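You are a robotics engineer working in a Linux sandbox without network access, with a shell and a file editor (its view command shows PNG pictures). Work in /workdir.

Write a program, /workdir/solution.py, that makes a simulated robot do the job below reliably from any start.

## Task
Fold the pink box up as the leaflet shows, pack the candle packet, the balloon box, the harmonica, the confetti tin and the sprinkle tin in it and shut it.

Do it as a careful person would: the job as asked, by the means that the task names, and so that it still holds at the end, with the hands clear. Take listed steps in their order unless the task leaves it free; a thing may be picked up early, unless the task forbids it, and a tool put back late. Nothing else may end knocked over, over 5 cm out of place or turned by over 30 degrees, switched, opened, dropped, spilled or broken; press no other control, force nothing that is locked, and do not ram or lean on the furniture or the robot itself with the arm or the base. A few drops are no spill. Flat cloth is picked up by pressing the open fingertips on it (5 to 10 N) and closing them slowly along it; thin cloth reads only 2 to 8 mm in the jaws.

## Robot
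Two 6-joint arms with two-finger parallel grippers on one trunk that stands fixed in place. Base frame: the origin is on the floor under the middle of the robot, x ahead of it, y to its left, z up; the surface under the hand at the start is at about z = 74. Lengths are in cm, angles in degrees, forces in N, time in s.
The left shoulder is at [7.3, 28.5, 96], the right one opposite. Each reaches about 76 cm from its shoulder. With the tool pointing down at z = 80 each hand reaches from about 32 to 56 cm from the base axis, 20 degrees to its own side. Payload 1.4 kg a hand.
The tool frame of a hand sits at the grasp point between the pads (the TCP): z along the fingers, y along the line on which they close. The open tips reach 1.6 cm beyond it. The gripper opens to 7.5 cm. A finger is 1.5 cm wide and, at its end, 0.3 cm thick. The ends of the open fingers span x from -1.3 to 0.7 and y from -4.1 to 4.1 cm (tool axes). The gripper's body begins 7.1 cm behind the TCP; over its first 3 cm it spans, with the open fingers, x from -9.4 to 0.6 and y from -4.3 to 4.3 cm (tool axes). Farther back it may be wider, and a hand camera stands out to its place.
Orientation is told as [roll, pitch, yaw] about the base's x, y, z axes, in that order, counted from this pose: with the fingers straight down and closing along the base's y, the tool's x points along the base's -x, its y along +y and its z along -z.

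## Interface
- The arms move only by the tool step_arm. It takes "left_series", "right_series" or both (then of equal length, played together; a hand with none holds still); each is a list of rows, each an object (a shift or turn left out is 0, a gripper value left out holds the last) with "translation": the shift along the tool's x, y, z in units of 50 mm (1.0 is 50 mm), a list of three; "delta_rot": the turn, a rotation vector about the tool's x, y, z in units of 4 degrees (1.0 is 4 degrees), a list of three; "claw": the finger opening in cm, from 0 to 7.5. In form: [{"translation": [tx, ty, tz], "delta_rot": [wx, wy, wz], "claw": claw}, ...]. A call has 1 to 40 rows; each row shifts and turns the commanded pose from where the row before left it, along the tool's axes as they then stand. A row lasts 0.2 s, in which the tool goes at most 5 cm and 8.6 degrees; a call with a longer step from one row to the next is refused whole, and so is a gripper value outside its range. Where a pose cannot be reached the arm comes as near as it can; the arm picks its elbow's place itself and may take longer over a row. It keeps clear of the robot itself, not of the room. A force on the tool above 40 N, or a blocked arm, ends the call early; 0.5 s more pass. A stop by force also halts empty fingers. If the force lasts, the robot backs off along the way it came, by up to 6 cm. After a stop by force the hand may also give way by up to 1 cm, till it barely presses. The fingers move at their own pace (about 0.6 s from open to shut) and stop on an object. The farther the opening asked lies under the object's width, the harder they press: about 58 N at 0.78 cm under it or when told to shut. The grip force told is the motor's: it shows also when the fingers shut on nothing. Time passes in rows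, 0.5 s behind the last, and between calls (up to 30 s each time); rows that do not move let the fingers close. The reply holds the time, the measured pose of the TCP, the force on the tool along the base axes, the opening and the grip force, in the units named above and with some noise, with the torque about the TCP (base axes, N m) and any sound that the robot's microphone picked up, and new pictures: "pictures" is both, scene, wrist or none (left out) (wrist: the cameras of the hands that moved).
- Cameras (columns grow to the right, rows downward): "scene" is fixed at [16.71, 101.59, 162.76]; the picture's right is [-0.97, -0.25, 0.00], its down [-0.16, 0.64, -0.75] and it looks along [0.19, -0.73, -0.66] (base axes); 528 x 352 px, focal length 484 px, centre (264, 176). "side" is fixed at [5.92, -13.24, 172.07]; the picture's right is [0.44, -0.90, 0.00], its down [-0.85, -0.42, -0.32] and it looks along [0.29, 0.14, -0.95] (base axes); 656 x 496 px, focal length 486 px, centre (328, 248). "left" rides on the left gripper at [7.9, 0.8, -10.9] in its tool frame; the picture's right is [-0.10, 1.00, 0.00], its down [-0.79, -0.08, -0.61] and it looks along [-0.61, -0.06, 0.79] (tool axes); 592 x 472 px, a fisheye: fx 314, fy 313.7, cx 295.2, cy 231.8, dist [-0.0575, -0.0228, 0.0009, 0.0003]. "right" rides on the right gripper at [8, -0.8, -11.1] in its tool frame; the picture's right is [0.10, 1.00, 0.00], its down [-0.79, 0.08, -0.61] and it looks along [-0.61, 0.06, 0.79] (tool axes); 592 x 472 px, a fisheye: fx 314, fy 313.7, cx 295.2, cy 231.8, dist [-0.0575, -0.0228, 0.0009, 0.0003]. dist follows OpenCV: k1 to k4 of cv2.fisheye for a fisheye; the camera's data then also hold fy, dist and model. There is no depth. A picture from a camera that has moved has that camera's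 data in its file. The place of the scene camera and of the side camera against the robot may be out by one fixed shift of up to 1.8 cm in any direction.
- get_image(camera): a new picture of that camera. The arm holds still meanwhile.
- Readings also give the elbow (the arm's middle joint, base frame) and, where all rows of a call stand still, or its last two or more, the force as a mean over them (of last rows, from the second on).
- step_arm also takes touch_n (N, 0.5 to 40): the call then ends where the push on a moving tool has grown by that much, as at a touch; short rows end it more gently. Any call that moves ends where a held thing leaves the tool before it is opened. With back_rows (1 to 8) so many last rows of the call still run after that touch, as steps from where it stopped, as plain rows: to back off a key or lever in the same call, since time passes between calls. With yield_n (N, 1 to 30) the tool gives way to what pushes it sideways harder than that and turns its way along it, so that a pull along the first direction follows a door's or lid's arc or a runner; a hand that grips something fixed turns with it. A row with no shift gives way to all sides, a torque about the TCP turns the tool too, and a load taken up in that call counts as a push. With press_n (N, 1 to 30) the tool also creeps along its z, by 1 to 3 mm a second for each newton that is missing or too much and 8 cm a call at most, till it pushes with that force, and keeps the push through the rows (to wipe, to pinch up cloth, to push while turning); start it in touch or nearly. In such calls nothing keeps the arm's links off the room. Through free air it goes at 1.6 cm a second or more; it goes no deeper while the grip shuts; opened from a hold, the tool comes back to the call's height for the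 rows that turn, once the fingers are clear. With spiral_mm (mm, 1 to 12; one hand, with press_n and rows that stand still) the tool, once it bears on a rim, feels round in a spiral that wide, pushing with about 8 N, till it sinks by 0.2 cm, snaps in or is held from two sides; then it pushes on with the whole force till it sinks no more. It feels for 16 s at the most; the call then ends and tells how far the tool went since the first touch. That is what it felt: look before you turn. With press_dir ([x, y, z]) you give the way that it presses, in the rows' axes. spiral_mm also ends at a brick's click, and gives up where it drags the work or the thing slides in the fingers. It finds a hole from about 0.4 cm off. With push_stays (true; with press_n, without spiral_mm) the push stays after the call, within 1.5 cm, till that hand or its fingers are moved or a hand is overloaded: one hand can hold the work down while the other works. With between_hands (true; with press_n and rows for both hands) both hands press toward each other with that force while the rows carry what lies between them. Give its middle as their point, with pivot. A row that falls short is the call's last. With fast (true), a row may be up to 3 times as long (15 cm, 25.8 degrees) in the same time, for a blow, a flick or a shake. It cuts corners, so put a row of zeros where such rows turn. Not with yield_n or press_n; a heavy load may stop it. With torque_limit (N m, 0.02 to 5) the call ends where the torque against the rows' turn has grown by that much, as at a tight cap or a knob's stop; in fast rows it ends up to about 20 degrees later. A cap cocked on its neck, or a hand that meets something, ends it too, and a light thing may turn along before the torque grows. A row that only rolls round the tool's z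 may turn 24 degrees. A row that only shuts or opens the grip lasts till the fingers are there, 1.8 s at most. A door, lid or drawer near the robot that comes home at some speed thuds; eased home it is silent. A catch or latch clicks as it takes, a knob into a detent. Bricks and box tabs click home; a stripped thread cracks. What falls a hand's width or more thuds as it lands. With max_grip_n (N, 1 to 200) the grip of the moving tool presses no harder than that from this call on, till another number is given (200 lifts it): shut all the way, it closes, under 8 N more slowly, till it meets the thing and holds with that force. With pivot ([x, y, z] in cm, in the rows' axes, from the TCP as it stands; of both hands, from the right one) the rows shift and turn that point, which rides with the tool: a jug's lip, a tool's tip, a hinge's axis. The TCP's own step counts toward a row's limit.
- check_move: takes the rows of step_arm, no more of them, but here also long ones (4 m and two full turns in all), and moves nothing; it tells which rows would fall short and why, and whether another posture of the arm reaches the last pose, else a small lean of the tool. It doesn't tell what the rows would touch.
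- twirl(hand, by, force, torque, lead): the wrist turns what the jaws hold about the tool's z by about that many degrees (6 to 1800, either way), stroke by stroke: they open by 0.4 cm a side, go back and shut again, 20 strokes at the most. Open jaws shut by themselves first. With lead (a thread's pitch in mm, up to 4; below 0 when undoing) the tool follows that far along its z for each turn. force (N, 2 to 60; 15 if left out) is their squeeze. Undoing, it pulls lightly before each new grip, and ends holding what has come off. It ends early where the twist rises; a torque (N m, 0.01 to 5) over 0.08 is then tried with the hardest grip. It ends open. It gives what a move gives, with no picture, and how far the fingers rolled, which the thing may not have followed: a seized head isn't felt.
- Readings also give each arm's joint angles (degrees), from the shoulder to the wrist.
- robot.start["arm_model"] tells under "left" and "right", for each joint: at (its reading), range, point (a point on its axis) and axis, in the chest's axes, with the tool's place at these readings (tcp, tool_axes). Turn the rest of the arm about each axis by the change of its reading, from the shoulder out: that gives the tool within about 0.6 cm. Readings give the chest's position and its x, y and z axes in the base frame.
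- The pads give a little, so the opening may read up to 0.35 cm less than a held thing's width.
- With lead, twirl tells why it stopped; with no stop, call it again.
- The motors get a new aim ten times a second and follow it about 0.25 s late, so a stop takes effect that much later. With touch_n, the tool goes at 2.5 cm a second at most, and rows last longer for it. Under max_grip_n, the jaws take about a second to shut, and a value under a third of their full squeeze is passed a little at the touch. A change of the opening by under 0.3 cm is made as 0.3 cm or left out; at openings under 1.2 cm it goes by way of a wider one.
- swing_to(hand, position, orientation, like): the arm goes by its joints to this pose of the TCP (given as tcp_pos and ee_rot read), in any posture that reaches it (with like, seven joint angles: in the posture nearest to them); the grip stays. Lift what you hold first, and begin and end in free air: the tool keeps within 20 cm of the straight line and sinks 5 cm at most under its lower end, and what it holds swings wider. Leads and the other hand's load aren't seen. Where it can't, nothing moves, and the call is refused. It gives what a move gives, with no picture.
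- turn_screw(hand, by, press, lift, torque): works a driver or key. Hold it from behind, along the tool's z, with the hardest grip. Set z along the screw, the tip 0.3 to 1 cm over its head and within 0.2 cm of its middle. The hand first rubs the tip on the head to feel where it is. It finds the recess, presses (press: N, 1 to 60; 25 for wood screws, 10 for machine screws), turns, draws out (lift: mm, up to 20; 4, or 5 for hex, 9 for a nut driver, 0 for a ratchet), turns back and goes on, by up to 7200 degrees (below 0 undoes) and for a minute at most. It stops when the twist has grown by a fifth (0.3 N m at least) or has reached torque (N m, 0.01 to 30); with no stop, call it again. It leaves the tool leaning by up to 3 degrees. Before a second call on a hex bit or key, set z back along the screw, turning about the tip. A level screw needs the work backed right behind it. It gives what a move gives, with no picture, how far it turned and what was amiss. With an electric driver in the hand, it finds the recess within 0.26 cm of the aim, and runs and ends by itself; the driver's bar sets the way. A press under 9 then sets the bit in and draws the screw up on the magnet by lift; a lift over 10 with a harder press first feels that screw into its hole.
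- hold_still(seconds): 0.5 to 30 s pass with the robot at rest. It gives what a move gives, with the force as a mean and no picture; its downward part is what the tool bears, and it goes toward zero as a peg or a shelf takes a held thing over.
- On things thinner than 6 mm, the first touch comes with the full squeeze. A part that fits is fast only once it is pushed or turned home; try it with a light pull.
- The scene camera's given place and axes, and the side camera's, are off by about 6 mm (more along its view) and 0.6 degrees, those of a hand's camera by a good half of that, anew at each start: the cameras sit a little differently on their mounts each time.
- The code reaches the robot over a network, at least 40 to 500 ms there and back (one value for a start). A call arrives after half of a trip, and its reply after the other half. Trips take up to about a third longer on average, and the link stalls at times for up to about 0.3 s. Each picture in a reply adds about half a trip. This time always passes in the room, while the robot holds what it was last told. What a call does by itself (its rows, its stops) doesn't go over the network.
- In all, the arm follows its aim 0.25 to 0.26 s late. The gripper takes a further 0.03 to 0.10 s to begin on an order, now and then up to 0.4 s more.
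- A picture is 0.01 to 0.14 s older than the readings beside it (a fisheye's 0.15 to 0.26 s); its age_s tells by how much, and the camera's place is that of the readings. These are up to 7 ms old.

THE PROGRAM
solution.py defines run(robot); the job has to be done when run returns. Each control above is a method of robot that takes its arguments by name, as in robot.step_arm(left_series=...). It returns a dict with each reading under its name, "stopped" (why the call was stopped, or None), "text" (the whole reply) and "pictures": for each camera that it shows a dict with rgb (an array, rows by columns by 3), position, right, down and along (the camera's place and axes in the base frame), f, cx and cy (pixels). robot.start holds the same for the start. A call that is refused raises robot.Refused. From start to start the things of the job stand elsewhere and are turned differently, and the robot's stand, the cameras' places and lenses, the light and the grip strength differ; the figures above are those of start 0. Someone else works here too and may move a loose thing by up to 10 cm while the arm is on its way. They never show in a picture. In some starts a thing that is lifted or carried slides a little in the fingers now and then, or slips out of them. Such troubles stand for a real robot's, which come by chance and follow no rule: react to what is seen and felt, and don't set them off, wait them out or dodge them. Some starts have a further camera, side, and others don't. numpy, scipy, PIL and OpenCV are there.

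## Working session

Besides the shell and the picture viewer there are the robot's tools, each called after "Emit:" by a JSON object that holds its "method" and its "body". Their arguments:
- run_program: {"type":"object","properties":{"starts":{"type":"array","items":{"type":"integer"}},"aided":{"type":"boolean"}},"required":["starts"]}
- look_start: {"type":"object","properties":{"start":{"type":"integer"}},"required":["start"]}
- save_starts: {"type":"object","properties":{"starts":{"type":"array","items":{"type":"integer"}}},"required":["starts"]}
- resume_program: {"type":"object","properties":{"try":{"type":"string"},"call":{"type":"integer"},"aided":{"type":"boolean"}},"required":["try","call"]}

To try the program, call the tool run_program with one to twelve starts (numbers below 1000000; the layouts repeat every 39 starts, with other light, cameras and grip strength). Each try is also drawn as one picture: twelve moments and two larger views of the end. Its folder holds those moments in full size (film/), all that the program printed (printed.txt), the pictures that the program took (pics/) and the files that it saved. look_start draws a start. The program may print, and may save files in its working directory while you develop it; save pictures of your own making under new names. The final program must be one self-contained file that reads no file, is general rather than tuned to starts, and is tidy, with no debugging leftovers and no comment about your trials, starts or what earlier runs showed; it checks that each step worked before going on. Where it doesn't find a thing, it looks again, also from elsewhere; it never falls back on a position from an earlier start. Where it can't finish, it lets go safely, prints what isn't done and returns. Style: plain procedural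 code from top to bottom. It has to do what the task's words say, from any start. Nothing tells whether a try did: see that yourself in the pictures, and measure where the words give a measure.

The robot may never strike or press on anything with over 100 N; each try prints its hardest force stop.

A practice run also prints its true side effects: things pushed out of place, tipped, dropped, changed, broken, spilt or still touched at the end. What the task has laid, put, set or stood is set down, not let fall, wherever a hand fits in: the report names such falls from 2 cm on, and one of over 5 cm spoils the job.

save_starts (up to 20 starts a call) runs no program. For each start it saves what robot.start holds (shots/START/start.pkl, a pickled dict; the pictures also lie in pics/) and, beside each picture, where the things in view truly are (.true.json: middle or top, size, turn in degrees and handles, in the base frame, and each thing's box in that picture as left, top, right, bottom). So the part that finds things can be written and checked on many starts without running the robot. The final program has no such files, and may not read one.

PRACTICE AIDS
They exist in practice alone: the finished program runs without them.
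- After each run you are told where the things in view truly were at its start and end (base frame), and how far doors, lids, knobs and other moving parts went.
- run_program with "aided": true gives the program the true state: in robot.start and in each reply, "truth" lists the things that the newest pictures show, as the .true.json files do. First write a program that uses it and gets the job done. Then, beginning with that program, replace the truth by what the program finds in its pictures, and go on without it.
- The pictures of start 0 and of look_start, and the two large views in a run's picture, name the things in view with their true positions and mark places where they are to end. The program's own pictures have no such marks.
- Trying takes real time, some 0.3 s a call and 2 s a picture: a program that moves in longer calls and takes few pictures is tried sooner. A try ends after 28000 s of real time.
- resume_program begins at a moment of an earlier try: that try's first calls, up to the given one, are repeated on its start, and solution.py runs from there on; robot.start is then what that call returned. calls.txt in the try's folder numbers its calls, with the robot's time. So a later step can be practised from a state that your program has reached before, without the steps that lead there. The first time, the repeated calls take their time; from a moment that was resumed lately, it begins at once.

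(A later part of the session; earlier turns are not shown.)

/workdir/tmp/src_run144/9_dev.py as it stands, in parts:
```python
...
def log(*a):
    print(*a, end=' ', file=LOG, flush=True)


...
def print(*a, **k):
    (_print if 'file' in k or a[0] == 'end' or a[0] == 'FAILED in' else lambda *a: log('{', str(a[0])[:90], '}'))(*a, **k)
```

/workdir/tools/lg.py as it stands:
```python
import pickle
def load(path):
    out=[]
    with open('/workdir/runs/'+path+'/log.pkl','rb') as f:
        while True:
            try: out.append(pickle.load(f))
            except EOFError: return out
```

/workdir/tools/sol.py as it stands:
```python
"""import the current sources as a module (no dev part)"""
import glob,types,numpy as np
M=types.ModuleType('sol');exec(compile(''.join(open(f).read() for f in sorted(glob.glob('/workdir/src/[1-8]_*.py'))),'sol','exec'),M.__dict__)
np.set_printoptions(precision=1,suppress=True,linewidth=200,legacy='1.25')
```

Emit:
{"method": "run_program", "body": {"starts": [108,339,93,378,196,201,228,226,218,197], "aided": true}}

```text
start 108: the program ran to its end; ended at 1544 s after 596 calls; force stops 0; side effects: none; picture: runs/144_start108/film.png
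truly, at the start (base frame, cm): pink box middle [35.7, 21.6, 74.1], turned 19.0 degrees; candle packet middle [39.2, -20.7, 74.8], turned -4.0 degrees; pink box inside top [35.6, 21.8, 74.3], turned 19.0 degrees; balloon box middle [30.2, -2.6, 74.9], turned 147.0 degrees; harmonica middle [21.0, -3.6, 74.8], turned 83.0 degrees; confetti tin middle [42.2, 0.7, 74.8], turned 103.0 degrees; sprinkle tin middle [18.4, 11.1, 74.9], turned -108.0 degrees; pink box left side middle [24.7, 17.8, 74.1], turned to 0.0 degrees (shut 90.0, open 0.0); pink box left front ear middle [27.7, 9.6, 74.1], turned to 0.0 degrees (shut 90.0, open 0.0); pink box front wall middle [38.6, 13.5, 74.1], turned to -0.0 degrees (shut 90.0, open 0.0); pink box left back ear middle [21.9, 25.9, 74.1], turned to 0.0 degrees (shut 90.0, open 0.0); pink box wall top middle [39.3, 11.3, 74.1], turned to -0.0 degrees (shut 90.0, open 0.0); pink box back wall middle [32.8, 29.8, 74.1], turned to -0.0 degrees (shut 90.0, open 0.0); pink box inner wall middle [40.0, 9.2, 74.1], turned to 0.0 degrees (shut 90.0, open 0.0); pink box left lid wing middle [20.0, 34.1, 74.1], turned to 0.0 degrees (shut 90.0, open 0.0); pink box right side middle [46.7, 25.5, 74.1], turned to 0.0 degrees (shut 90.0, open 0.0)
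truly, at the end (base frame, cm): pink box middle [40.8, 2.4, 74.1], turned 10.0 degrees; candle packet middle [45.1, 1.2, 75.1], turned -81.0 degrees; pink box inside top [40.8, 2.6, 74.3], turned 10.0 degrees; balloon box middle [35.0, 3.3, 75.2], turned 99.0 degrees; harmonica middle [36.8, -0.9, 75.1], turned 10.0 degrees; confetti tin middle [45.3, 6.3, 75.1], turned -150.0 degrees; sprinkle tin middle [39.7, 5.8, 75.2], turned 135.0 degrees; pink box back wall middle [39.7, 9.1, 76.1], turned to 87.0 degrees (shut 90.0, open 0.0); pink box left back ear middle [32.4, 7.4, 76.1], turned to 89.6 degrees (shut 90.0, open 0.0); pink box right back ear middle [47.1, 9.9, 76.1], turned to 89.3 degrees (shut 90.0, open 0.0); pink box left front ear middle [34.7, -5.1, 76.1], turned to 89.5 degrees (shut 90.0, open 0.0); leaflet middle [66.1, 25.0, 87.3], turned -87.0 degrees; pink box wall top middle [41.8, -3.9, 78.1], turned to 89.4 degrees (shut 90.0, open 0.0); pink box lid middle [40.7, 3.1, 77.7], turned to 95.9 degrees (shut 90.0, open 0.0); pink box front wall middle [41.9, -4.2, 76.1], turned to 89.2 degrees (shut 90.0, open 0.0); pink box inner wall middle [41.8, -3.5, 76.1], turned to 89.6 degrees (shut 90.0, open 0.0)
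truly, parts that move: pink box left side turns from 90 (shut) to 0 (open) degrees: 0 at the start, 0 to 89.7 on the way, 89.7 at the end; pink box left front ear turns from 90 (shut) to 0 (open) degrees: 0 at the start, 0 to 118.8 on the way, 89.5 at the end; pink box front wall turns from 90 (shut) to 0 (open) degrees: -0 at the start, -0 to 90.8 on the way, 89.2 at the end; pink box left back ear turns from 90 (shut) to 0 (open) degrees: 0 at the start, 0 to 172 on the way, 89.6 at the end; pink box wall top turns from 90 (shut) to 0 (open) degrees: -0 at the start, -0 to 89.6 on the way, 89.4 at the end; pink box back wall turns from 90 (shut) to 0 (open) degrees: -0 at the start, -0.1 to 90.7 on the way, 87 at the end; pink box inner wall turns from 90 (shut) to 0 (open) degrees: 0 at the start, -4.1 to 111 on the way, 89.6 at the end; pink box left lid wing turns from 90 (shut) to 0 (open) degrees: 0 at the start, 0 to 90.7 on the way, 88.2 at the end
end 596 {'sL': 90, 'sR': 89, 'feL': 90, 'feR': 90, 'top': 90, 'fr': 89, 'in': 89, 'beR': 95, 'beL': 93, 'flap': 84, 'wR': 88, 'wL': 86, 'back': 85, 'lid': 92}

start 339: the program ran to its end; ended at 1519 s after 630 calls; force stops 3, the hardest at 40 N; side effects: none; picture: runs/144_start339/film.png
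truly, at the start (base frame, cm): pink box middle [52.2, 7.9, 74.1], turned -31.0 degrees; candle packet middle [40.2, -17.9, 74.8], turned -82.0 degrees; pink box inside top [52.3, 8.1, 74.3], turned -31.0 degrees; balloon box middle [54.1, -18.9, 74.9], turned -130.0 degrees; harmonica middle [35.4, -6.2, 74.8], turned -176.0 degrees; confetti tin middle [35.1, -25.1, 74.8], turned -19.0 degrees; sprinkle tin middle [42.3, -30.7, 74.9], turned 160.0 degrees; pink box left front ear middle [37.8, 6.3, 74.1], turned to 0.0 degrees (shut 90.0, open 0.0); pink box left side middle [42.2, 13.8, 74.1], turned to 0.0 degrees (shut 90.0, open 0.0); pink box inner wall middle [45.5, -3.4, 74.1], turned to 0.0 degrees (shut 90.0, open 0.0); pink box wall top middle [46.7, -1.5, 74.1], turned to -0.0 degrees (shut 90.0, open 0.0); pink box front wall middle [47.8, 0.5, 74.1], turned to -0.0 degrees (shut 90.0, open 0.0); pink box left back ear middle [46.6, 21.2, 74.1], turned to 0.0 degrees (shut 90.0, open 0.0); pink box back wall middle [56.6, 15.3, 74.1], turned to -0.0 degrees (shut 90.0, open 0.0); pink box right front ear middle [57.7, -5.5, 74.1], turned to 0.0 degrees (shut 90.0, open 0.0); pink box left lid wing middle [51.8, 28.0, 74.1], turned to 0.0 degrees (shut 90.0, open 0.0)
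truly, at the end (base frame, cm): pink box middle [40.5, 2.3, 74.1], turned 10.0 degrees; candle packet middle [45.0, 1.2, 75.1], turned -80.0 degrees; pink box inside top [40.5, 2.4, 74.3], turned 10.0 degrees; balloon box middle [34.7, 3.1, 75.2], turned -80.0 degrees; harmonica middle [36.9, -1.1, 75.1], turned -170.0 degrees; confetti tin middle [44.7, 6.5, 75.1], turned 66.0 degrees; sprinkle tin middle [40.4, 5.6, 75.2], turned 169.0 degrees; pink box back wall middle [39.3, 8.9, 76.1], turned to 87.0 degrees (shut 90.0, open 0.0); pink box left back ear middle [32.1, 7.2, 76.1], turned to 89.3 degrees (shut 90.0, open 0.0); pink box right back ear middle [46.7, 9.8, 76.1], turned to 89.3 degrees (shut 90.0, open 0.0); pink box left front ear middle [34.5, -5.2, 76.1], turned to 89.5 degrees (shut 90.0, open 0.0); pink box wall top middle [41.6, -4.0, 78.1], turned to 87.5 degrees (shut 90.0, open 0.0); pink box lid middle [40.4, 3.0, 77.7], turned to 96.1 degrees (shut 90.0, open 0.0); pink box front wall middle [41.7, -4.3, 76.1], turned to 89.2 degrees (shut 90.0, open 0.0); pink box inner wall middle [41.5, -3.6, 76.2], turned to 91.5 degrees (shut 90.0, open 0.0); pink box left lid wing middle [31.3, 1.2, 76.3], turned to 88.7 degrees (shut 90.0, open 0.0)
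truly, parts that move: pink box left front ear turns from 90 (shut) to 0 (open) degrees: 0 at the start, 0 to 116.5 on the way, 89.5 at the end; pink box left side turns from 90 (shut) to 0 (open) degrees: 0 at the start, 0 to 89.7 on the way, 89.7 at the end; pink box inner wall turns from 90 (shut) to 0 (open) degrees: 0 at the start, -2 to 120.4 on the way, 91.5 at the end; pink box wall top turns from 90 (shut) to 0 (open) degrees: -0 at the start, -0 to 87.8 on the way, 87.5 at the end; pink box front wall turns from 90 (shut) to 0 (open) degrees: -0 at the start, -0.1 to 92.1 on the way, 89.2 at the end; pink box left back ear turns from 90 (shut) to 0 (open) degrees: 0 at the start, 0 to 172 on the way, 89.3 at the end; pink box back wall turns from 90 (shut) to 0 (open) degrees: -0 at the start, -0.1 to 90.7 on the way, 87 at the end; pink box right front ear turns from 90 (shut) to 0 (open) degrees: 0 at the start, 0 to 113.7 on the way, 89.5 at the end
end 630 {'sL': 90, 'sR': 90, 'feL': 90, 'feR': 90, 'top': 90, 'fr': 89, 'in': 89, 'beR': 92, 'beL': 92, 'flap': 84, 'wR': 89, 'wL': 86, 'back': 84, 'lid': 94}

start 93: the program ran to its end; ended at 1532 s after 580 calls; force stops 0; side effects: none; picture: runs/144_start93/film.png
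truly, at the start (base frame, cm): pink box middle [41.8, 34.5, 74.1], turned 8.0 degrees; candle packet middle [28.8, -8.0, 74.8], turned -126.0 degrees; pink box inside top [41.8, 34.6, 74.3], turned 8.0 degrees; balloon box middle [49.6, -2.3, 74.9], turned -67.0 degrees; harmonica middle [35.8, 7.2, 74.8], turned 173.0 degrees; confetti tin middle [27.9, 3.1, 74.8], turned -80.0 degrees; sprinkle tin middle [37.7, -0.4, 74.9], turned 73.0 degrees; pink box left front ear middle [31.6, 24.2, 74.1], turned to 0.0 degrees (shut 90.0, open 0.0); pink box left side middle [30.3, 32.8, 74.1], turned to 0.0 degrees (shut 90.0, open 0.0); pink box front wall middle [43.0, 25.9, 74.1], turned to -0.0 degrees (shut 90.0, open 0.0); pink box wall top middle [43.4, 23.7, 74.1], turned to -0.0 degrees (shut 90.0, open 0.0); pink box inner wall middle [43.7, 21.5, 74.1], turned to 0.0 degrees (shut 90.0, open 0.0); pink box left back ear middle [29.1, 41.3, 74.1], turned to 0.0 degrees (shut 90.0, open 0.0); pink box back wall middle [40.6, 43.0, 74.1], turned to -0.0 degrees (shut 90.0, open 0.0); pink box right front ear middle [54.5, 27.5, 74.1], turned to 0.0 degrees (shut 90.0, open 0.0); pink box left lid wing middle [28.9, 49.8, 74.1], turned to 0.0 degrees (shut 90.0, open 0.0)
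truly, at the end (base frame, cm): pink box middle [41.8, 2.1, 74.1], turned 9.0 degrees; candle packet middle [46.5, 0.7, 75.1], turned 99.0 degrees; pink box inside top [41.8, 2.3, 74.3], turned 9.0 degrees; balloon box middle [36.0, 2.8, 75.2], turned -80.0 degrees; harmonica middle [37.8, -1.4, 75.1], turned -171.0 degrees; confetti tin middle [46.2, 5.8, 75.1], turned -74.0 degrees; sprinkle tin middle [41.4, 5.4, 75.2], turned 80.0 degrees; pink box back wall middle [40.8, 8.8, 76.1], turned to 87.3 degrees (shut 90.0, open 0.0); pink box left back ear middle [33.5, 7.2, 76.1], turned to 89.9 degrees (shut 90.0, open 0.0); pink box right back ear middle [48.2, 9.5, 76.1], turned to 89.3 degrees (shut 90.0, open 0.0); pink box left front ear middle [35.6, -5.3, 76.1], turned to 89.5 degrees (shut 90.0, open 0.0); pink box wall top middle [42.8, -4.2, 78.0], turned to 91.1 degrees (shut 90.0, open 0.0); pink box front wall middle [42.8, -4.5, 76.1], turned to 89.2 degrees (shut 90.0, open 0.0); pink box lid middle [41.7, 2.8, 77.7], turned to 95.8 degrees (shut 90.0, open 0.0); pink box inner wall middle [42.7, -3.8, 76.1], turned to 88.0 degrees (shut 90.0, open 0.0); pink box lid flap middle [42.7, -3.4, 75.9], turned to 83.5 degrees (shut 90.0, open 0.0)
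truly, parts that move: pink box left front ear turns from 90 (shut) to 0 (open) degrees: 0 at the start, 0 to 116.4 on the way, 89.5 at the end; pink box left side turns from 90 (shut) to 0 (open) degrees: 0 at the start, 0 to 89.8 on the way, 89.6 at the end; pink box front wall turns from 90 (shut) to 0 (open) degrees: -0 at the start, -0 to 90.5 on the way, 89.2 at the end; pink box wall top turns from 90 (shut) to 0 (open) degrees: -0 at the start, -0 to 96.7 on the way, 91.1 at the end; pink box inner wall turns from 90 (shut) to 0 (open) degrees: 0 at the start, -5.5 to 108.6 on the way, 88 at the end; pink box left back ear turns from 90 (shut) to 0 (open) degrees: 0 at the start, 0 to 172 on the way, 89.9 at the end; pink box back wall turns from 90 (shut) to 0 (open) degrees: -0 at the start, -0.1 to 90.7 on the way, 87.3 at the end; pink box right front ear turns from 90 (shut) to 0 (open) degrees: 0 at the start, 0 to 105.8 on the way, 89.5 at the end
end 580 {'sL': 88, 'sR': 89, 'feL': 90, 'feR': 90, 'top': 90, 'fr': 89, 'in': 89, 'beR': 92, 'beL': 92, 'flap': 84, 'wR': 91, 'wL': 84, 'back': 85, 'lid': 93}

start 378: the program ran to its end; ended at 1533 s after 576 calls; force stops 0; side effects: none; picture: runs/144_start378/film.png
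truly, at the start (base frame, cm): pink box middle [52.2, 7.9, 74.1], turned -31.0 degrees; candle packet middle [40.2, -17.9, 74.8], turned -82.0 degrees; pink box inside top [52.3, 8.1, 74.3], turned -31.0 degrees; balloon box middle [54.1, -18.9, 74.9], turned -130.0 degrees; harmonica middle [35.4, -6.2, 74.8], turned -176.0 degrees; confetti tin middle [35.1, -25.1, 74.8], turned -19.0 degrees; sprinkle tin middle [42.3, -30.7, 74.9], turned 160.0 degrees; pink box left front ear middle [37.8, 6.3, 74.1], turned to 0.0 degrees (shut 90.0, open 0.0); pink box left side middle [42.2, 13.8, 74.1], turned to 0.0 degrees (shut 90.0, open 0.0); pink box inner wall middle [45.5, -3.4, 74.1], turned to 0.0 degrees (shut 90.0, open 0.0); pink box wall top middle [46.7, -1.5, 74.1], turned to -0.0 degrees (shut 90.0, open 0.0); pink box front wall middle [47.8, 0.5, 74.1], turned to -0.0 degrees (shut 90.0, open 0.0); pink box left back ear middle [46.6, 21.2, 74.1], turned to 0.0 degrees (shut 90.0, open 0.0); pink box back wall middle [56.6, 15.3, 74.1], turned to -0.0 degrees (shut 90.0, open 0.0); pink box left lid wing middle [51.8, 28.0, 74.1], turned to 0.0 degrees (shut 90.0, open 0.0); pink box right front ear middle [57.7, -5.5, 74.1], turned to 0.0 degrees (shut 90.0, open 0.0)
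truly, at the end (base frame, cm): pink box middle [37.9, 10.8, 74.1], turned 23.0 degrees; candle packet middle [45.0, 1.9, 74.8], turned -80.0 degrees; pink box inside top [37.8, 10.9, 74.3], turned 23.0 degrees; balloon box middle [34.4, 5.3, 76.5], turned 115.0 degrees; harmonica middle [36.3, -1.0, 74.8], turned -170.0 degrees; confetti tin middle [44.6, 7.0, 79.1], turned 67.0 degrees; sprinkle tin middle [39.1, 7.0, 76.3], turned -152.0 degrees; pink box lid flap middle [30.7, 27.7, 86.6], turned to 55.3 degrees (shut 90.0, open 0.0); pink box right lid wing middle [41.1, 26.6, 82.1], turned to 91.4 degrees (shut 90.0, open 0.0); pink box lid middle [32.3, 23.8, 80.8], turned to 5.1 degrees (shut 90.0, open 0.0); pink box left lid wing middle [24.1, 19.4, 82.1], turned to 88.5 degrees (shut 90.0, open 0.0); pink box back wall middle [34.7, 18.3, 75.4], turned to 38.6 degrees (shut 90.0, open 0.0); pink box right back ear middle [42.2, 19.4, 76.1], turned to 91.0 degrees (shut 90.0, open 0.0); pink box left back ear middle [28.6, 13.6, 76.1], turned to 91.7 degrees (shut 90.0, open 0.0); pink box right side middle [46.7, 14.5, 76.1], turned to 90.3 degrees (shut 90.0, open 0.0); pink box left side middle [29.0, 7.0, 76.1], turned to 89.4 degrees (shut 90.0, open 0.0)
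truly, parts that move: pink box left front ear turns from 90 (shut) to 0 (open) degrees: 0 at the start, 0 to 114.2 on the way, 89.5 at the end; pink box left side turns from 90 (shut) to 0 (open) degrees: 0 at the start, 0 to 89.9 on the way, 89.4 at the end; pink box inner wall turns from 90 (shut) to 0 (open) degrees: 0 at the start, -3.6 to 109.9 on the way, 88.3 at the end; pink box wall top turns from 90 (shut) to 0 (open) degrees: -0 at the start, -0 to 96.7 on the way, 90.7 at the end; pink box front wall turns from 90 (shut) to 0 (open) degrees: -0 at the start, -0 to 92.9 on the way, 89.2 at the end; pink box left back ear turns from 90 (shut) to 0 (open) degrees: 0 at the start, 0 to 172 on the way, 91.7 at the end; pink box back wall turns from 90 (shut) to 0 (open) degrees: -0 at the start, -0.1 to 41.6 on the way, 38.6 at the end; pink box left lid wing turns from 90 (shut) to 0 (open) degrees: 0 at the start, 0 to 90.2 on the way, 88.5 at the end
FAILED in pack_all 572 packing the things

start 196: the program ran to its end; ended at 1706 s after 601 calls; force stops 2, the hardest at 40 N; side effects: none; picture: runs/144_start196/film.png
truly, at the start (base frame, cm): pink box middle [54.2, 20.1, 74.1], turned 21.0 degrees; candle packet middle [36.5, 9.7, 74.8], turned 161.0 degrees; pink box inside top [54.2, 20.3, 74.3], turned 21.0 degrees; balloon box middle [47.4, -10.9, 74.9], turned 4.0 degrees; harmonica middle [48.6, -23.4, 74.8], turned 78.0 degrees; confetti tin middle [34.4, -20.0, 74.8], turned -144.0 degrees; sprinkle tin middle [44.6, -0.2, 74.9], turned 165.0 degrees; pink box left back ear middle [40.4, 24.0, 74.1], turned to 0.0 degrees (shut 90.0, open 0.0); pink box left side middle [43.4, 16.0, 74.1], turned to 0.0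 degrees (shut 90.0, open 0.0); pink box left lid wing middle [38.3, 32.2, 74.1], turned to 0.0 degrees (shut 90.0, open 0.0); pink box left front ear middle [46.5, 7.8, 74.1], turned to 0.0 degrees (shut 90.0, open 0.0); pink box back wall middle [51.2, 28.2, 74.1], turned to -0.0 degrees (shut 90.0, open 0.0); pink box lid middle [48.3, 35.7, 74.1], turned to -0.0 degrees (shut 90.0, open 0.0); pink box front wall middle [57.3, 12.0, 74.1], turned to -0.0 degrees (shut 90.0, open 0.0); pink box wall top middle [58.1, 9.9, 74.1], turned to -0.0 degrees (shut 90.0, open 0.0); pink box inner wall middle [58.9, 7.8, 74.1], turned to 0.0 degrees (shut 90.0, open 0.0)
truly, at the end (base frame, cm): pink box middle [40.6, 2.2, 74.1], turned 10.0 degrees; candle packet middle [45.3, 1.0, 75.1], turned 100.0 degrees; pink box inside top [40.5, 2.4, 74.3], turned 10.0 degrees; balloon box middle [34.7, 2.9, 75.2], turned 10.0 degrees; harmonica middle [36.6, -1.5, 75.1], turned 9.0 degrees; confetti tin middle [44.8, 6.1, 75.1], turned -59.0 degrees; sprinkle tin middle [39.2, 5.3, 75.2], turned 28.0 degrees; pink box back wall middle [39.4, 8.9, 76.1], turned to 87.0 degrees (shut 90.0, open 0.0); pink box left back ear middle [32.1, 7.2, 76.1], turned to 89.3 degrees (shut 90.0, open 0.0); pink box right back ear middle [46.7, 9.8, 76.1], turned to 89.3 degrees (shut 90.0, open 0.0); pink box left front ear middle [34.6, -5.3, 76.1], turned to 89.5 degrees (shut 90.0, open 0.0); pink box wall top middle [41.7, -4.0, 78.1], turned to 90.1 degrees (shut 90.0, open 0.0); pink box front wall middle [41.8, -4.3, 76.1], turned to 89.2 degrees (shut 90.0, open 0.0); pink box lid middle [40.4, 2.9, 77.7], turned to 96.1 degrees (shut 90.0, open 0.0); pink box inner wall middle [41.6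, -3.6, 76.1], turned to 88.8 degrees (shut 90.0, open 0.0); pink box lid flap middle [41.5, -3.2, 75.9], turned to 83.2 degrees (shut 90.0, open 0.0)
truly, parts that move: pink box left back ear turns from 90 (shut) to 0 (open) degrees: 0 at the start, 0 to 172 on the way, 89.3 at the end; pink box left side turns from 90 (shut) to 0 (open) degrees: 0 at the start, 0 to 89.9 on the way, 89.7 at the end; pink box left lid wing turns from 90 (shut) to 0 (open) degrees: 0 at the start, 0 to 91.1 on the way, 88.7 at the end; pink box left front ear turns from 90 (shut) to 0 (open) degrees: 0 at the start, 0 to 116.5 on the way, 89.5 at the end; pink box back wall turns from 90 (shut) to 0 (open) degrees: -0 at the start, -0.1 to 90.7 on the way, 87 at the end; pink box lid turns from 90 (shut) to 0 (open) degrees: -0 at the start, -1 to 96.1 on the way, 96.1 at the end; pink box front wall turns from 90 (shut) to 0 (open) degrees: -0 at the start, -0 to 90.7 on the way, 89.2 at the end; pink box wall top turns from 90 (shut) to 0 (open) degrees: -0 at the start, -0 to 90.5 on the way, 90.1 at the end
end 601 {'sL': 91, 'sR': 90, 'feL': 90, 'feR': 90, 'top': 90, 'fr': 89, 'in': 89, 'beR': 94, 'beL': 92, 'flap': 84, 'wR': 90, 'wL': 86, 'back': 85, 'lid': 91}

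start 201: the program ran to its end; ended at 1558 s after 562 calls; force stops 0; side effects: none; picture: runs/144_start201/film.png
truly, at the start (base frame, cm): pink box middle [46.6, 12.7, 74.1], turned 3.0 degrees; candle packet middle [49.6, -9.0, 74.8], turned 141.0 degrees; pink box inside top [46.6, 12.8, 74.3], turned 3.0 degrees; balloon box middle [60.9, -14.0, 74.9], turned -6.0 degrees; harmonica middle [51.4, -32.4, 74.8], turned 43.0 degrees; confetti tin middle [65.8, 3.2, 74.8], turned 10.0 degrees; sprinkle tin middle [52.4, -23.4, 74.9], turned 136.0 degrees; pink box left side middle [35.0, 12.0, 74.1], turned to 0.0 degrees (shut 90.0, open 0.0); pink box left front ear middle [35.5, 3.3, 74.1], turned to 0.0 degrees (shut 90.0, open 0.0); pink box left back ear middle [34.6, 20.6, 74.1], turned to 0.0 degrees (shut 90.0, open 0.0); pink box front wall middle [47.0, 4.0, 74.1], turned to -0.0 degrees (shut 90.0, open 0.0); pink box wall top middle [47.2, 1.8, 74.1], turned to -0.0 degrees (shut 90.0, open 0.0); pink box inner wall middle [47.3, -0.5, 74.1], turned to 0.0 degrees (shut 90.0, open 0.0); pink box back wall middle [46.1, 21.3, 74.1], turned to -0.0 degrees (shut 90.0, open 0.0); pink box left lid wing middle [35.1, 29.1, 74.1], turned to 0.0 degrees (shut 90.0, open 0.0); pink box lid middle [45.7, 29.4, 74.1], turned to -0.0 degrees (shut 90.0, open 0.0)
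truly, at the end (base frame, cm): pink box middle [41.2, 2.6, 74.1], turned 10.0 degrees; candle packet middle [45.6, 1.6, 75.1], turned 101.0 degrees; pink box inside top [41.2, 2.8, 74.3], turned 10.0 degrees; balloon box middle [35.2, 3.6, 75.2], turned 100.0 degrees; harmonica middle [37.0, -0.8, 75.1], turned 9.0 degrees; confetti tin middle [45.5, 6.5, 75.1], turned 102.0 degrees; sprinkle tin middle [40.8, 6.2, 75.2], turned 150.0 degrees; pink box back wall middle [40.0, 9.3, 76.1], turned to 87.0 degrees (shut 90.0, open 0.0); pink box left back ear middle [32.8, 7.5, 76.1], turned to 89.3 degrees (shut 90.0, open 0.0); pink box right back ear middle [47.4, 10.2, 76.1], turned to 89.3 degrees (shut 90.0, open 0.0); pink box left front ear middle [35.2, -4.9, 76.1], turned to 89.5 degrees (shut 90.0, open 0.0); pink box lid middle [41.1, 3.3, 77.7], turned to 96.0 degrees (shut 90.0, open 0.0); pink box wall top middle [42.4, -3.7, 78.1], turned to 90.4 degrees (shut 90.0, open 0.0); pink box front wall middle [42.4, -4.0, 76.1], turned to 89.2 degrees (shut 90.0, open 0.0); pink box inner wall middle [42.3, -3.3, 76.1], turned to 88.6 degrees (shut 90.0, open 0.0); pink box left lid wing middle [32.0, 1.4, 76.3], turned to 88.4 degrees (shut 90.0, open 0.0)
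truly, parts that move: pink box left side turns from 90 (shut) to 0 (open) degrees: 0 at the start, 0 to 95.9 on the way, 89.7 at the end; pink box left front ear turns from 90 (shut) to 0 (open) degrees: 0 at the start, 0 to 114.8 on the way, 89.5 at the end; pink box left back ear turns from 90 (shut) to 0 (open) degrees: 0 at the start, 0 to 172 on the way, 89.3 at the end; pink box front wall turns from 90 (shut) to 0 (open) degrees: -0 at the start, -0 to 91.1 on the way, 89.2 at the end; pink box wall top turns from 90 (shut) to 0 (open) degrees: -0 at the start, -0 to 96.6 on the way, 90.4 at the end; pink box inner wall turns from 90 (shut) to 0 (open) degrees: 0 at the start, -3 to 109.3 on the way, 88.6 at the end; pink box back wall turns from 90 (shut) to 0 (open) degrees: -0 at the start, -0.1 to 90.7 on the way, 87 at the end; pink box left lid wing turns from 90 (shut) to 0 (open) degrees: 0 at the start, 0 to 92.1 on the way, 88.4 at the end
end 562 {'sL': 91, 'sR': 90, 'feL': 90, 'feR': 90, 'top': 90, 'fr': 89, 'in': 89, 'beR': 93, 'beL': 93, 'flap': 84, 'wR': 93, 'wL': 86, 'back': 85, 'lid': 93}

start 228: the program ran to its end; ended at 1531 s after 564 calls; force stops 0; side effects: none; picture: runs/144_start228/film.png
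truly, at the start (base frame, cm): pink box middle [46.0, 4.4, 74.1], turned -6.0 degrees; candle packet middle [47.9, -18.8, 74.8], turned 176.0 degrees; pink box inside top [46.0, 4.6, 74.3], turned -6.0 degrees; balloon box middle [60.4, -28.7, 74.9], turned 13.0 degrees; harmonica middle [61.9, -12.5, 74.8], turned 174.0 degrees; confetti tin middle [63.1, -5.4, 74.8], turned -173.0 degrees; sprinkle tin middle [72.1, -8.4, 74.9], turned 31.0 degrees; pink box left side middle [34.4, 5.6, 74.1], turned to 0.0 degrees (shut 90.0, open 0.0); pink box left front ear middle [33.5, -3.0, 74.1], turned to 0.0 degrees (shut 90.0, open 0.0); pink box left back ear middle [35.4, 14.1, 74.1], turned to 0.0 degrees (shut 90.0, open 0.0); pink box inner wall middle [44.6, -8.7, 74.1], turned to 0.0 degrees (shut 90.0, open 0.0); pink box wall top middle [44.8, -6.5, 74.1], turned to -0.0 degrees (shut 90.0, open 0.0); pink box left lid wing middle [37.2, 22.4, 74.1], turned to 0.0 degrees (shut 90.0, open 0.0); pink box front wall middle [45.0, -4.2, 74.1], turned to -0.0 degrees (shut 90.0, open 0.0); pink box back wall middle [46.9, 13.0, 74.1], turned to -0.0 degrees (shut 90.0, open 0.0); pink box lid middle [47.8, 21.0, 74.1], turned to -0.0 degrees (shut 90.0, open 0.0)
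truly, at the end (base frame, cm): pink box middle [41.0, 2.3, 74.1], turned 11.0 degrees; candle packet middle [45.6, 1.3, 75.1], turned 102.0 degrees; pink box inside top [41.0, 2.5, 74.3], turned 11.0 degrees; balloon box middle [35.5, 3.3, 75.2], turned 9.0 degrees; harmonica middle [37.0, -1.2, 75.1], turned -169.0 degrees; confetti tin middle [45.2, 6.3, 75.1], turned -99.0 degrees; sprinkle tin middle [40.5, 5.9, 75.2], turned 15.0 degrees; pink box back wall middle [39.8, 9.0, 76.1], turned to 87.0 degrees (shut 90.0, open 0.0); pink box left back ear middle [32.5, 7.2, 76.1], turned to 89.3 degrees (shut 90.0, open 0.0); pink box right back ear middle [47.1, 10.0, 76.1], turned to 89.3 degrees (shut 90.0, open 0.0); pink box left front ear middle [35.1, -5.3, 76.1], turned to 89.5 degrees (shut 90.0, open 0.0); pink box wall top middle [42.2, -3.9, 78.1], turned to 90.4 degrees (shut 90.0, open 0.0); pink box lid middle [40.9, 3.0, 77.7], turned to 96.0 degrees (shut 90.0, open 0.0); pink box front wall middle [42.3, -4.2, 76.1], turned to 89.2 degrees (shut 90.0, open 0.0); pink box inner wall middle [42.2, -3.5, 76.1], turned to 88.6 degrees (shut 90.0, open 0.0); pink box lid flap middle [42.1, -3.1, 75.9], turned to 83.3 degrees (shut 90.0, open 0.0)
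truly, parts that move: pink box left side turns from 90 (shut) to 0 (open) degrees: 0 at the start, 0 to 91.5 on the way, 89.8 at the end; pink box left front ear turns from 90 (shut) to 0 (open) degrees: 0 at the start, 0 to 120.2 on the way, 89.5 at the end; pink box left back ear turns from 90 (shut) to 0 (open) degrees: 0 at the start, 0 to 172 on the way, 89.3 at the end; pink box inner wall turns from 90 (shut) to 0 (open) degrees: 0 at the start, -3.5 to 108.7 on the way, 88.6 at the end; pink box wall top turns from 90 (shut) to 0 (open) degrees: -0 at the start, -0 to 90.5 on the way, 90.4 at the end; pink box left lid wing turns from 90 (shut) to 0 (open) degrees: 0 at the start, 0 to 91.6 on the way, 88.5 at the end; pink box front wall turns from 90 (shut) to 0 (open) degrees: -0 at the start, -0 to 91.2 on the way, 89.2 at the end; pink box back wall turns from 90 (shut) to 0 (open) degrees: -0 at the start, -0.1 to 90.7 on the way, 87 at the end
end 564 {'sL': 91, 'sR': 90, 'feL': 90, 'feR': 90, 'top': 90, 'fr': 89, 'in': 89, 'beR': 92, 'beL': 92, 'flap': 84, 'wR': 93, 'wL': 91, 'back': 85, 'lid': 93}

start 226: the program ran to its end; ended at 1487 s after 598 calls; force stops 2, the hardest at 45 N; side effects: none; picture: runs/144_start226/film.png
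truly, at the start (base frame, cm): pink box middle [53.1, 26.2, 74.1], turned -36.0 degrees; candle packet middle [56.5, -17.8, 74.8], turned 40.0 degrees; pink box inside top [53.2, 26.3, 74.3], turned -36.0 degrees; balloon box middle [59.4, -1.1, 74.9], turned 91.0 degrees; harmonica middle [45.6, -3.7, 74.8], turned 171.0 degrees; confetti tin middle [43.2, -19.8, 74.8], turned -99.0 degrees; sprinkle tin middle [66.9, 2.7, 74.9], turned 46.0 degrees; pink box inner wall middle [45.2, 15.6, 74.1], turned to 0.0 degrees (shut 90.0, open 0.0); pink box left front ear middle [38.5, 26.0, 74.1], turned to 0.0 degrees (shut 90.0, open 0.0); pink box wall top middle [46.6, 17.4, 74.1], turned to -0.0 degrees (shut 90.0, open 0.0); pink box front wall middle [47.9, 19.2, 74.1], turned to -0.0 degrees (shut 90.0, open 0.0); pink box left side middle [43.7, 33.1, 74.1], turned to 0.0 degrees (shut 90.0, open 0.0); pink box right front ear middle [57.2, 12.2, 74.1], turned to 0.0 degrees (shut 90.0, open 0.0); pink box right side middle [62.4, 19.3, 74.1], turned to 0.0 degrees (shut 90.0, open 0.0); pink box left back ear middle [48.8, 39.9, 74.1], turned to 0.0 degrees (shut 90.0, open 0.0); pink box back wall middle [58.2, 33.1, 74.1], turned to -0.0 degrees (shut 90.0, open 0.0)
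truly, at the end (base frame, cm): pink box middle [40.7, 2.2, 74.1], turned 11.0 degrees; candle packet middle [44.9, 1.2, 75.1], turned 101.0 degrees; pink box inside top [40.7, 2.4, 74.3], turned 11.0 degrees; balloon box middle [35.1, 3.1, 75.2], turned 102.0 degrees; harmonica middle [36.7, -1.2, 75.1], turned -169.0 degrees; confetti tin middle [44.9, 6.2, 75.1], turned -16.0 degrees; sprinkle tin middle [40.4, 5.7, 75.2], turned 17.0 degrees; pink box back wall middle [39.5, 8.8, 76.1], turned to 87.0 degrees (shut 90.0, open 0.0); pink box left back ear middle [32.3, 7.1, 76.1], turned to 89.3 degrees (shut 90.0, open 0.0); pink box right back ear middle [46.9, 9.8, 76.1], turned to 89.3 degrees (shut 90.0, open 0.0); pink box left front ear middle [34.8, -5.4, 76.1], turned to 89.5 degrees (shut 90.0, open 0.0); pink box wall top middle [41.9, -4.1, 78.0], turned to 91.6 degrees (shut 90.0, open 0.0); pink box front wall middle [42.0, -4.4, 76.1], turned to 89.2 degrees (shut 90.0, open 0.0); pink box lid middle [40.6, 2.9, 77.7], turned to 96.1 degrees (shut 90.0, open 0.0); pink box inner wall middle [41.8, -3.7, 76.1], turned to 87.4 degrees (shut 90.0, open 0.0); pink box lid flap middle [41.8, -3.2, 75.9], turned to 83.3 degrees (shut 90.0, open 0.0)
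truly, parts that move: pink box inner wall turns from 90 (shut) to 0 (open) degrees: 0 at the start, -3.5 to 110.3 on the way, 87.4 at the end; pink box left front ear turns from 90 (shut) to 0 (open) degrees: 0 at the start, 0 to 107.3 on the way, 89.5 at the end; pink box wall top turns from 90 (shut) to 0 (open) degrees: -0 at the start, -0 to 98.5 on the way, 91.6 at the end; pink box front wall turns from 90 (shut) to 0 (open) degrees: -0 at the start, -0 to 90.9 on the way, 89.2 at the end; pink box left side turns from 90 (shut) to 0 (open) degrees: 0 at the start, 0 to 90.3 on the way, 89.7 at the end; pink box right front ear turns from 90 (shut) to 0 (open) degrees: 0 at the start, 0 to 116.4 on the way, 89.5 at the end; pink box right side turns from 90 (shut) to 0 (open) degrees: 0 at the start, 0 to 91.4 on the way, 89.9 at the end; pink box left back ear turns from 90 (shut) to 0 (open) degrees: 0 at the start, 0 to 172 on the way, 89.3 at the end
end 598 {'sL': 91, 'sR': 90, 'feL': 90, 'feR': 90, 'top': 90, 'fr': 89, 'in': 89, 'beR': 93, 'beL': 93, 'flap': 84, 'wR': 92, 'wL': 87, 'back': 85, 'lid': 92}

start 218: the program ran to its end; ended at 1446 s after 567 calls; force stops 4, the hardest at 40 N; side effects: none; picture: runs/144_start218/film.png
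truly, at the start (base frame, cm): pink box middle [33.2, 10.0, 74.1], turned -7.0 degrees; candle packet middle [20.9, -24.7, 74.8], turned 101.0 degrees; pink box inside top [33.2, 10.2, 74.3], turned -7.0 degrees; balloon box middle [46.6, -20.2, 74.9], turned -77.0 degrees; harmonica middle [38.8, -23.8, 74.8], turned -105.0 degrees; confetti tin middle [36.5, -13.9, 74.8], turned -20.0 degrees; sprinkle tin middle [28.9, -16.5, 74.9], turned -125.0 degrees; pink box front wall middle [32.2, 1.5, 74.1], turned to -0.0 degrees (shut 90.0, open 0.0); pink box left front ear middle [20.6, 2.7, 74.1], turned to 0.0 degrees (shut 90.0, open 0.0); pink box wall top middle [31.9, -0.8, 74.1], turned to -0.0 degrees (shut 90.0, open 0.0); pink box inner wall middle [31.6, -3.0, 74.1], turned to 0.0 degrees (shut 90.0, open 0.0); pink box left side middle [21.7, 11.4, 74.1], turned to 0.0 degrees (shut 90.0, open 0.0); pink box back wall middle [34.3, 18.6, 74.1], turned to -0.0 degrees (shut 90.0, open 0.0); pink box left back ear middle [22.7, 19.9, 74.1], turned to 0.0 degrees (shut 90.0, open 0.0); pink box right front ear middle [43.7, -0.1, 74.1], turned to 0.0 degrees (shut 90.0, open 0.0); pink box right side middle [44.7, 8.6, 74.1], turned to 0.0 degrees (shut 90.0, open 0.0)
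truly, at the end (base frame, cm): pink box middle [40.5, 2.5, 74.1], turned 10.0 degrees; candle packet middle [44.8, 1.2, 75.1], turned 100.0 degrees; pink box inside top [40.5, 2.6, 74.3], turned 10.0 degrees; balloon box middle [34.8, 3.4, 75.2], turned -81.0 degrees; harmonica middle [36.3, -1.0, 75.1], turned -170.0 degrees; confetti tin middle [44.8, 6.1, 75.1], turned 65.0 degrees; sprinkle tin middle [40.1, 5.9, 75.2], turned -176.0 degrees; pink box back wall middle [39.3, 9.1, 76.1], turned to 87.0 degrees (shut 90.0, open 0.0); pink box left back ear middle [32.1, 7.4, 76.1], turned to 89.4 degrees (shut 90.0, open 0.0); pink box left front ear middle [34.5, -5.0, 76.1], turned to 89.5 degrees (shut 90.0, open 0.0); pink box wall top middle [41.6, -3.8, 78.1], turned to 90.1 degrees (shut 90.0, open 0.0); pink box lid middle [40.4, 3.2, 77.7], turned to 95.9 degrees (shut 90.0, open 0.0); pink box front wall middle [41.7, -4.1, 76.1], turned to 89.2 degrees (shut 90.0, open 0.0); pink box inner wall middle [41.5, -3.4, 76.1], turned to 88.8 degrees (shut 90.0, open 0.0); pink box left lid wing middle [31.3, 1.4, 76.3], turned to 88.5 degrees (shut 90.0, open 0.0); pink box lid flap middle [41.5, -3.0, 75.9], turned to 83.4 degrees (shut 90.0, open 0.0)
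truly, parts that move: pink box front wall turns from 90 (shut) to 0 (open) degrees: -0 at the start, -0 to 90.5 on the way, 89.2 at the end; pink box left front ear turns from 90 (shut) to 0 (open) degrees: 0 at the start, 0 to 104.9 on the way, 89.5 at the end; pink box wall top turns from 90 (shut) to 0 (open) degrees: -0 at the start, -0 to 90.3 on the way, 90.1 at the end; pink box inner wall turns from 90 (shut) to 0 (open) degrees: 0 at the start, -3.9 to 108.6 on the way, 88.8 at the end; pink box left side turns from 90 (shut) to 0 (open) degrees: 0 at the start, 0 to 89.7 on the way, 89.7 at the end; pink box back wall turns from 90 (shut) to 0 (open) degrees: -0 at the start, -0.1 to 90.7 on the way, 87 at the end; pink box left back ear turns from 90 (shut) to 0 (open) degrees: 0 at the start, 0 to 172 on the way, 89.4 at the end; pink box right front ear turns from 90 (shut) to 0 (open) degrees: 0 at the start, 0 to 104.2 on the way, 89.5 at the end
end 567 {'sR': 90, 'sL': 91, 'feL': 90, 'feR': 90, 'top': 90, 'fr': 88, 'in': 89, 'beR': 95, 'beL': 93, 'flap': 84, 'wR': 91, 'wL': 86, 'back': 85, 'lid': 92}

start 197: the program ran to its end; ended at 1436 s after 576 calls; force stops 0; side effects: none; picture: runs/144_start197/film.png
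truly, at the start (base frame, cm): pink box middle [53.9, 19.8, 74.1], turned 22.0 degrees; candle packet middle [61.6, -1.3, 74.8], turned -105.0 degrees; pink box inside top [53.9, 20.0, 74.3], turned 22.0 degrees; balloon box middle [71.4, -15.9, 74.9], turned 56.0 degrees; harmonica middle [52.9, -17.8, 74.8], turned -174.0 degrees; confetti tin middle [42.0, -14.9, 74.8], turned 93.0 degrees; sprinkle tin middle [49.6, -7.0, 74.9], turned -89.0 degrees; pink box left side middle [43.2, 15.4, 74.1], turned to 0.0 degrees (shut 90.0, open 0.0); pink box left back ear middle [40.0, 23.3, 74.1], turned to 0.0 degrees (shut 90.0, open 0.0); pink box left front ear middle [46.6, 7.3, 74.1], turned to 0.0 degrees (shut 90.0, open 0.0); pink box left lid wing middle [37.6, 31.5, 74.1], turned to 0.0 degrees (shut 90.0, open 0.0); pink box back wall middle [50.7, 27.8, 74.1], turned to -0.0 degrees (shut 90.0, open 0.0); pink box front wall middle [57.2, 11.9, 74.1], turned to -0.0 degrees (shut 90.0, open 0.0); pink box wall top middle [58.1, 9.7, 74.1], turned to -0.0 degrees (shut 90.0, open 0.0); pink box inner wall middle [59.0, 7.7, 74.1], turned to 0.0 degrees (shut 90.0, open 0.0); pink box lid middle [47.6, 35.3, 74.1], turned to -0.0 degrees (shut 90.0, open 0.0)
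truly, at the end (base frame, cm): pink box middle [41.0, 2.4, 74.1], turned 10.0 degrees; candle packet middle [45.7, 1.2, 75.1], turned -78.0 degrees; pink box inside top [41.0, 2.6, 74.3], turned 10.0 degrees; balloon box middle [35.5, 3.1, 75.2], turned 100.0 degrees; harmonica middle [37.2, -1.1, 75.1], turned -169.0 degrees; confetti tin middle [45.3, 6.3, 75.1], turned 179.0 degrees; sprinkle tin middle [41.0, 5.9, 75.2], turned -83.0 degrees; pink box back wall middle [39.8, 9.1, 76.1], turned to 87.0 degrees (shut 90.0, open 0.0); pink box left back ear middle [32.5, 7.3, 76.1], turned to 89.3 degrees (shut 90.0, open 0.0); pink box right back ear middle [47.1, 10.0, 76.1], turned to 89.3 degrees (shut 90.0, open 0.0); pink box left front ear middle [35.0, -5.1, 76.1], turned to 89.5 degrees (shut 90.0, open 0.0); pink box wall top middle [42.1, -3.8, 78.1], turned to 90.6 degrees (shut 90.0, open 0.0); pink box lid middle [40.9, 3.1, 77.7], turned to 96.0 degrees (shut 90.0, open 0.0); pink box front wall middle [42.2, -4.1, 76.1], turned to 89.2 degrees (shut 90.0, open 0.0); pink box inner wall middle [42.1, -3.4, 76.1], turned to 88.4 degrees (shut 90.0, open 0.0); pink box left lid wing middle [31.8, 1.3, 76.3], turned to 88.8 degrees (shut 90.0, open 0.0)
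truly, parts that move: pink box left side turns from 90 (shut) to 0 (open) degrees: 0 at the start, 0 to 91.8 on the way, 90 at the end; pink box left back ear turns from 90 (shut) to 0 (open) degrees: 0 at the start, 0 to 172 on the way, 89.3 at the end; pink box left front ear turns from 90 (shut) to 0 (open) degrees: 0 at the start, 0 to 116.8 on the way, 89.5 at the end; pink box left lid wing turns from 90 (shut) to 0 (open) degrees: 0 at the start, 0 to 96.6 on the way, 88.8 at the end; pink box back wall turns from 90 (shut) to 0 (open) degrees: -0 at the start, -0.1 to 90.7 on the way, 87 at the end; pink box front wall turns from 90 (shut) to 0 (open) degrees: -0 at the start, -0 to 95.7 on the way, 89.2 at the end; pink box wall top turns from 90 (shut) to 0 (open) degrees: -0 at the start, -0 to 97.6 on the way, 90.6 at the end; pink box inner wall turns from 90 (shut) to 0 (open) degrees: 0 at the start, -2.9 to 108.8 on the way, 88.4 at the end
end 576 {'sL': 91, 'sR': 90, 'feL': 90, 'feR': 90, 'top': 90, 'fr': 89, 'in': 89, 'beR': 93, 'beL': 92, 'flap': 84, 'wR': 91, 'wL': 87, 'back': 85, 'lid': 93}
```

```bash
cd /workdir && export OMP_NUM_THREADS=1 OPENBLAS_NUM_THREADS=1 && cp -r src tmp/src_run144 && sed -n '/^RAISE_BACK/,$p' runs/144_start378/trace.txt | cut -c1-1300; echo; grep -h "^RAISE_BACK" runs/144_start{339,93,196}/trace.txt | cut -c1-330; python tools/an.py 144 | cut -c1-420
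```

```text
RAISE_BACK 418: [421 back=-0] carry(sideL) [426 sL=90 @40,12/1] hold_side [429 @41,12/0] lift_lid [437 @40,13/-0] [444 back=10 @40,13/0] stand_lid push_lid [446 @40,13/1 e0.7] [449 back=49(42) @40,14/1 e1.3] free_side 
PLACE_BOX 450: carry(sideL) [453 @40,12/1 q182/97] [456 sL=90 @40,3/11] 
PACK_ALL 457: (bal0.1) move_thing(candle packet) (con0.1 spr0.3 bal0.5 can0.4) (bal0.2 can0.3) move_thing(balloon box) (bal0.1 spr0.1) (can0.4) move_thing(harmonica) (har0.5) (har0.4 can0.7) move_thing(confetti tin) (con0.4 har2.0) (har0.5 can0.1) move_thing(sprinkle tin) (spr0.3) (har0.2 can0.6) [LOST 101 262 ] { packing the things: the box does not look as it should } recover [LOST 88 249 ] { packing the things: the box does not look as it should } recover [LOST 103 262 ] { packing the things: the box does not look as it should } recover [LOST 119 248 ] { packing the things: the box does not look as it should } recover 
FAILED packing the things ['pack_all', 'insist'] recover 

RAISE_BACK 472: [475 back=-0] carry(sideL) [477 @42,14/-2] [480 sL=91 @40,12/0] hold_side [483 @40,12/-0] lift_lid [489 @40,12/-1 q186/108] [496 back=8 @40,12/-0] stand_lid push_lid [498 @40,13/0 e0.7] [501 back=46(41) e1.0] free_side 
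RAISE_BACK 430: [433 back=-0] carry(sideL) [435 @42,14/0] [438 sL=90 @41,12/1 q167/124] hold_side lift_lid [456 back=10] stand_lid push_lid [461 back=43] free_side 
RAISE_BACK 433: [436 back=-1 @43,14/-3] carry(sideL) [438 @42,14/-2] [441 sL=91 @41,12/1] hold_side lift_lid [449 @41,13/-0] [453 back=10 @41,13/0] stand_lid push_lid [455 @41,13/1] [458 back=43 @41,12/1] free_side 
93: crease_ho:strokex5 | fold_back:carryx1 | fold_back:tuck_earx2 | hook_front[547 flap=61(42) @41,3/10 again]
108: clear_way:move_thingx7 | fold_back:carryx1 | fold_back:tuck_earx2 | push_lid[558 @41,3/10 e0.6 again]
196: raise_sid:strokex10 | stroke(sideL):FORCE | fold_back:carryx1 | fold_back:tuck_earx2 | carry(sideL)[333 sL=89 @41,13/0 q205/154 again] | carry(sideL)[364 sL=86(89) @41,13/-1 again] | stroke(wingR):FORCE | push_lid[556 lid=-3(7) again]
197: raise_sid:strokex9 | crease_ho:strokex5 | stand_far_side[248 top=31(48) sR=82] | fold_back:carryx1 | fold_back:tuck_earx2 | crease_li:strokex15
201: fold_back:carryx1 | fold_back:tuck_earx2 | hook_front[526 flap=65(50) q191/120 again]
218: stroke(sideL):FORCE | fold_fron:sweep_earx5 | sweep_ear(R):FORCE | sweep_ear(R):FORCE | sweep_ear(R):FORCE | close_fro:stand_near_sidex2 | fold_back:carryx1 | fold_back:tuck_earx2 | hook_front[533 q173/148 again]
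226: fold_back:carryx1 | fold_back:tuck_earx4 | crease_li:prisex4 | stroke(wingL):FORCE | stroke(wingL):FORCE
228: raise_sid:strokex11 | fold_back:carryx1 | fold_back:tuck_earx2
339: raise_sid:strokex12 | stroke(sideL):FORCE | carry(sideL):FORCE | crease_ho:prisex3 | close_fro:carryx2 | hold_front:FORCE | fold_back:carryx1 | fold_back:tuck_earx4 | crease_li:strokex15 | push_lid[501 back=46(41) e1.0]
378: raise_sid:strokex9 | fold_fron:sweep_earx3 | crease_ho:strokex5 | fold_back:carryx1 | fold_back:tuck_earx3 | push_lid[449 back=49(42) @40,14/1 e1.3] | move_thing(sprinkle tin)[LOST 101 262 ] | move_thing(sprinkle tin):the box does not look as it should | recover[LOST 88 249 ] | recover:the box does not look as it should | recover[LOST 103 262 ] | recover:the box does not look as it should | recover[LOST 119 248 
```

```bash
cd /workdir && export OMP_NUM_THREADS=1 OPENBLAS_NUM_THREADS=1 && python tools/w.py 144_start378 452 470 sL,back left,right | cut -c1-170; python - <<'E'
import pickle,glob,numpy as np
# box jumps in all aided runs between two consecutive replies, while no hand is low
for f in sorted(glob.glob('runs/1[34]?_*/log.pkl')):
    F=open(f,'rb');last=None;o=[]
    while 1:
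        try: r=pickle.load(F)
        except Exception: break
        if r[0]!='call': continue
        b=next((t for t in r[4].get('truth') or [] if t['name']=='pink box'),None)
        if not b: continue
        low=min(r[4].get('left_tcp_pos',[0,0,0])[2],r[4].get('right_tcp_pos',[0,0,0])[2]);c=np.array(b['centre'][:2])
        if last is not None and np.linalg.norm(c-last[0])>2.5 and min(low,last[1])>81.5 and r[1]-last[2]<3: o.append((r[1],last[0].round().tolist(),c.round().tolist()))
        last=c,low,r[1]
    if o: print(f,o[:5])
E
```

```text
452 sL=90 back=41 @40.3,12.2/1 l-10.4,1.4,7.6 F1,0,-1 w2.6  
454 sL=89 back=41 @40.3,12.4/1 l-9.7,0.3,1.0 F0,-1,0 w0.2  
455 sL=89 back=40 @40.2,2.6/10 l-10.4,0.1,7.4 F0,-1,1 w2.6  
457 back=40 @40.2,2.6/10 l-2.2,36.3,16.4 F-1,0,0 w2.6  
458 sL=89 @40.2,2.6/10 r-0.1,-2.0,17.0 F2,2,1 w7.5  
459 sL=89 @40.2,2.6/10 r-0.1,-2.0,17.0 F2,2,1 w7.5  
461 sL=89 @40.2,2.6/10 r-3.9,-20.4,7.4 F-1,0,0 w7.5  
463 sL=89 @40.2,2.6/10 r-4.2,-20.5,2.6 F0,0,0 w6.4  
464 sL=89 @40.2,2.6/10 r-4.0,-20.3,2.6 F0,0,0 w6.4  
465 sL=89 @40.2,2.6/10 r-4.1,-20.3,2.5 F0,0,-1 w6.4  
466 sL=89 @40.2,2.6/10 r-4.3,-20.2,2.5 F-1,1,1 w6.4  
467 sL=89 @40.2,2.6/10 r-4.4,-20.2,0.3 F1,1,-2 w3.9  
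468 sL=89 @38.4,8.6/22 r2.4,-8.7,5.6 F2,0,0 w3.9  
469 sL=89 @38.4,8.7/23 r2.5,-8.8,5.7 F2,0,1 w3.9  
470 sL=89 @38.4,8.7/23 r2.4,-9.1,5.5 F-1,-1,0 w3.9  
runs/139_start93/log.pkl [(601, [42.0, -2.0], [43.0, -7.0])]
```

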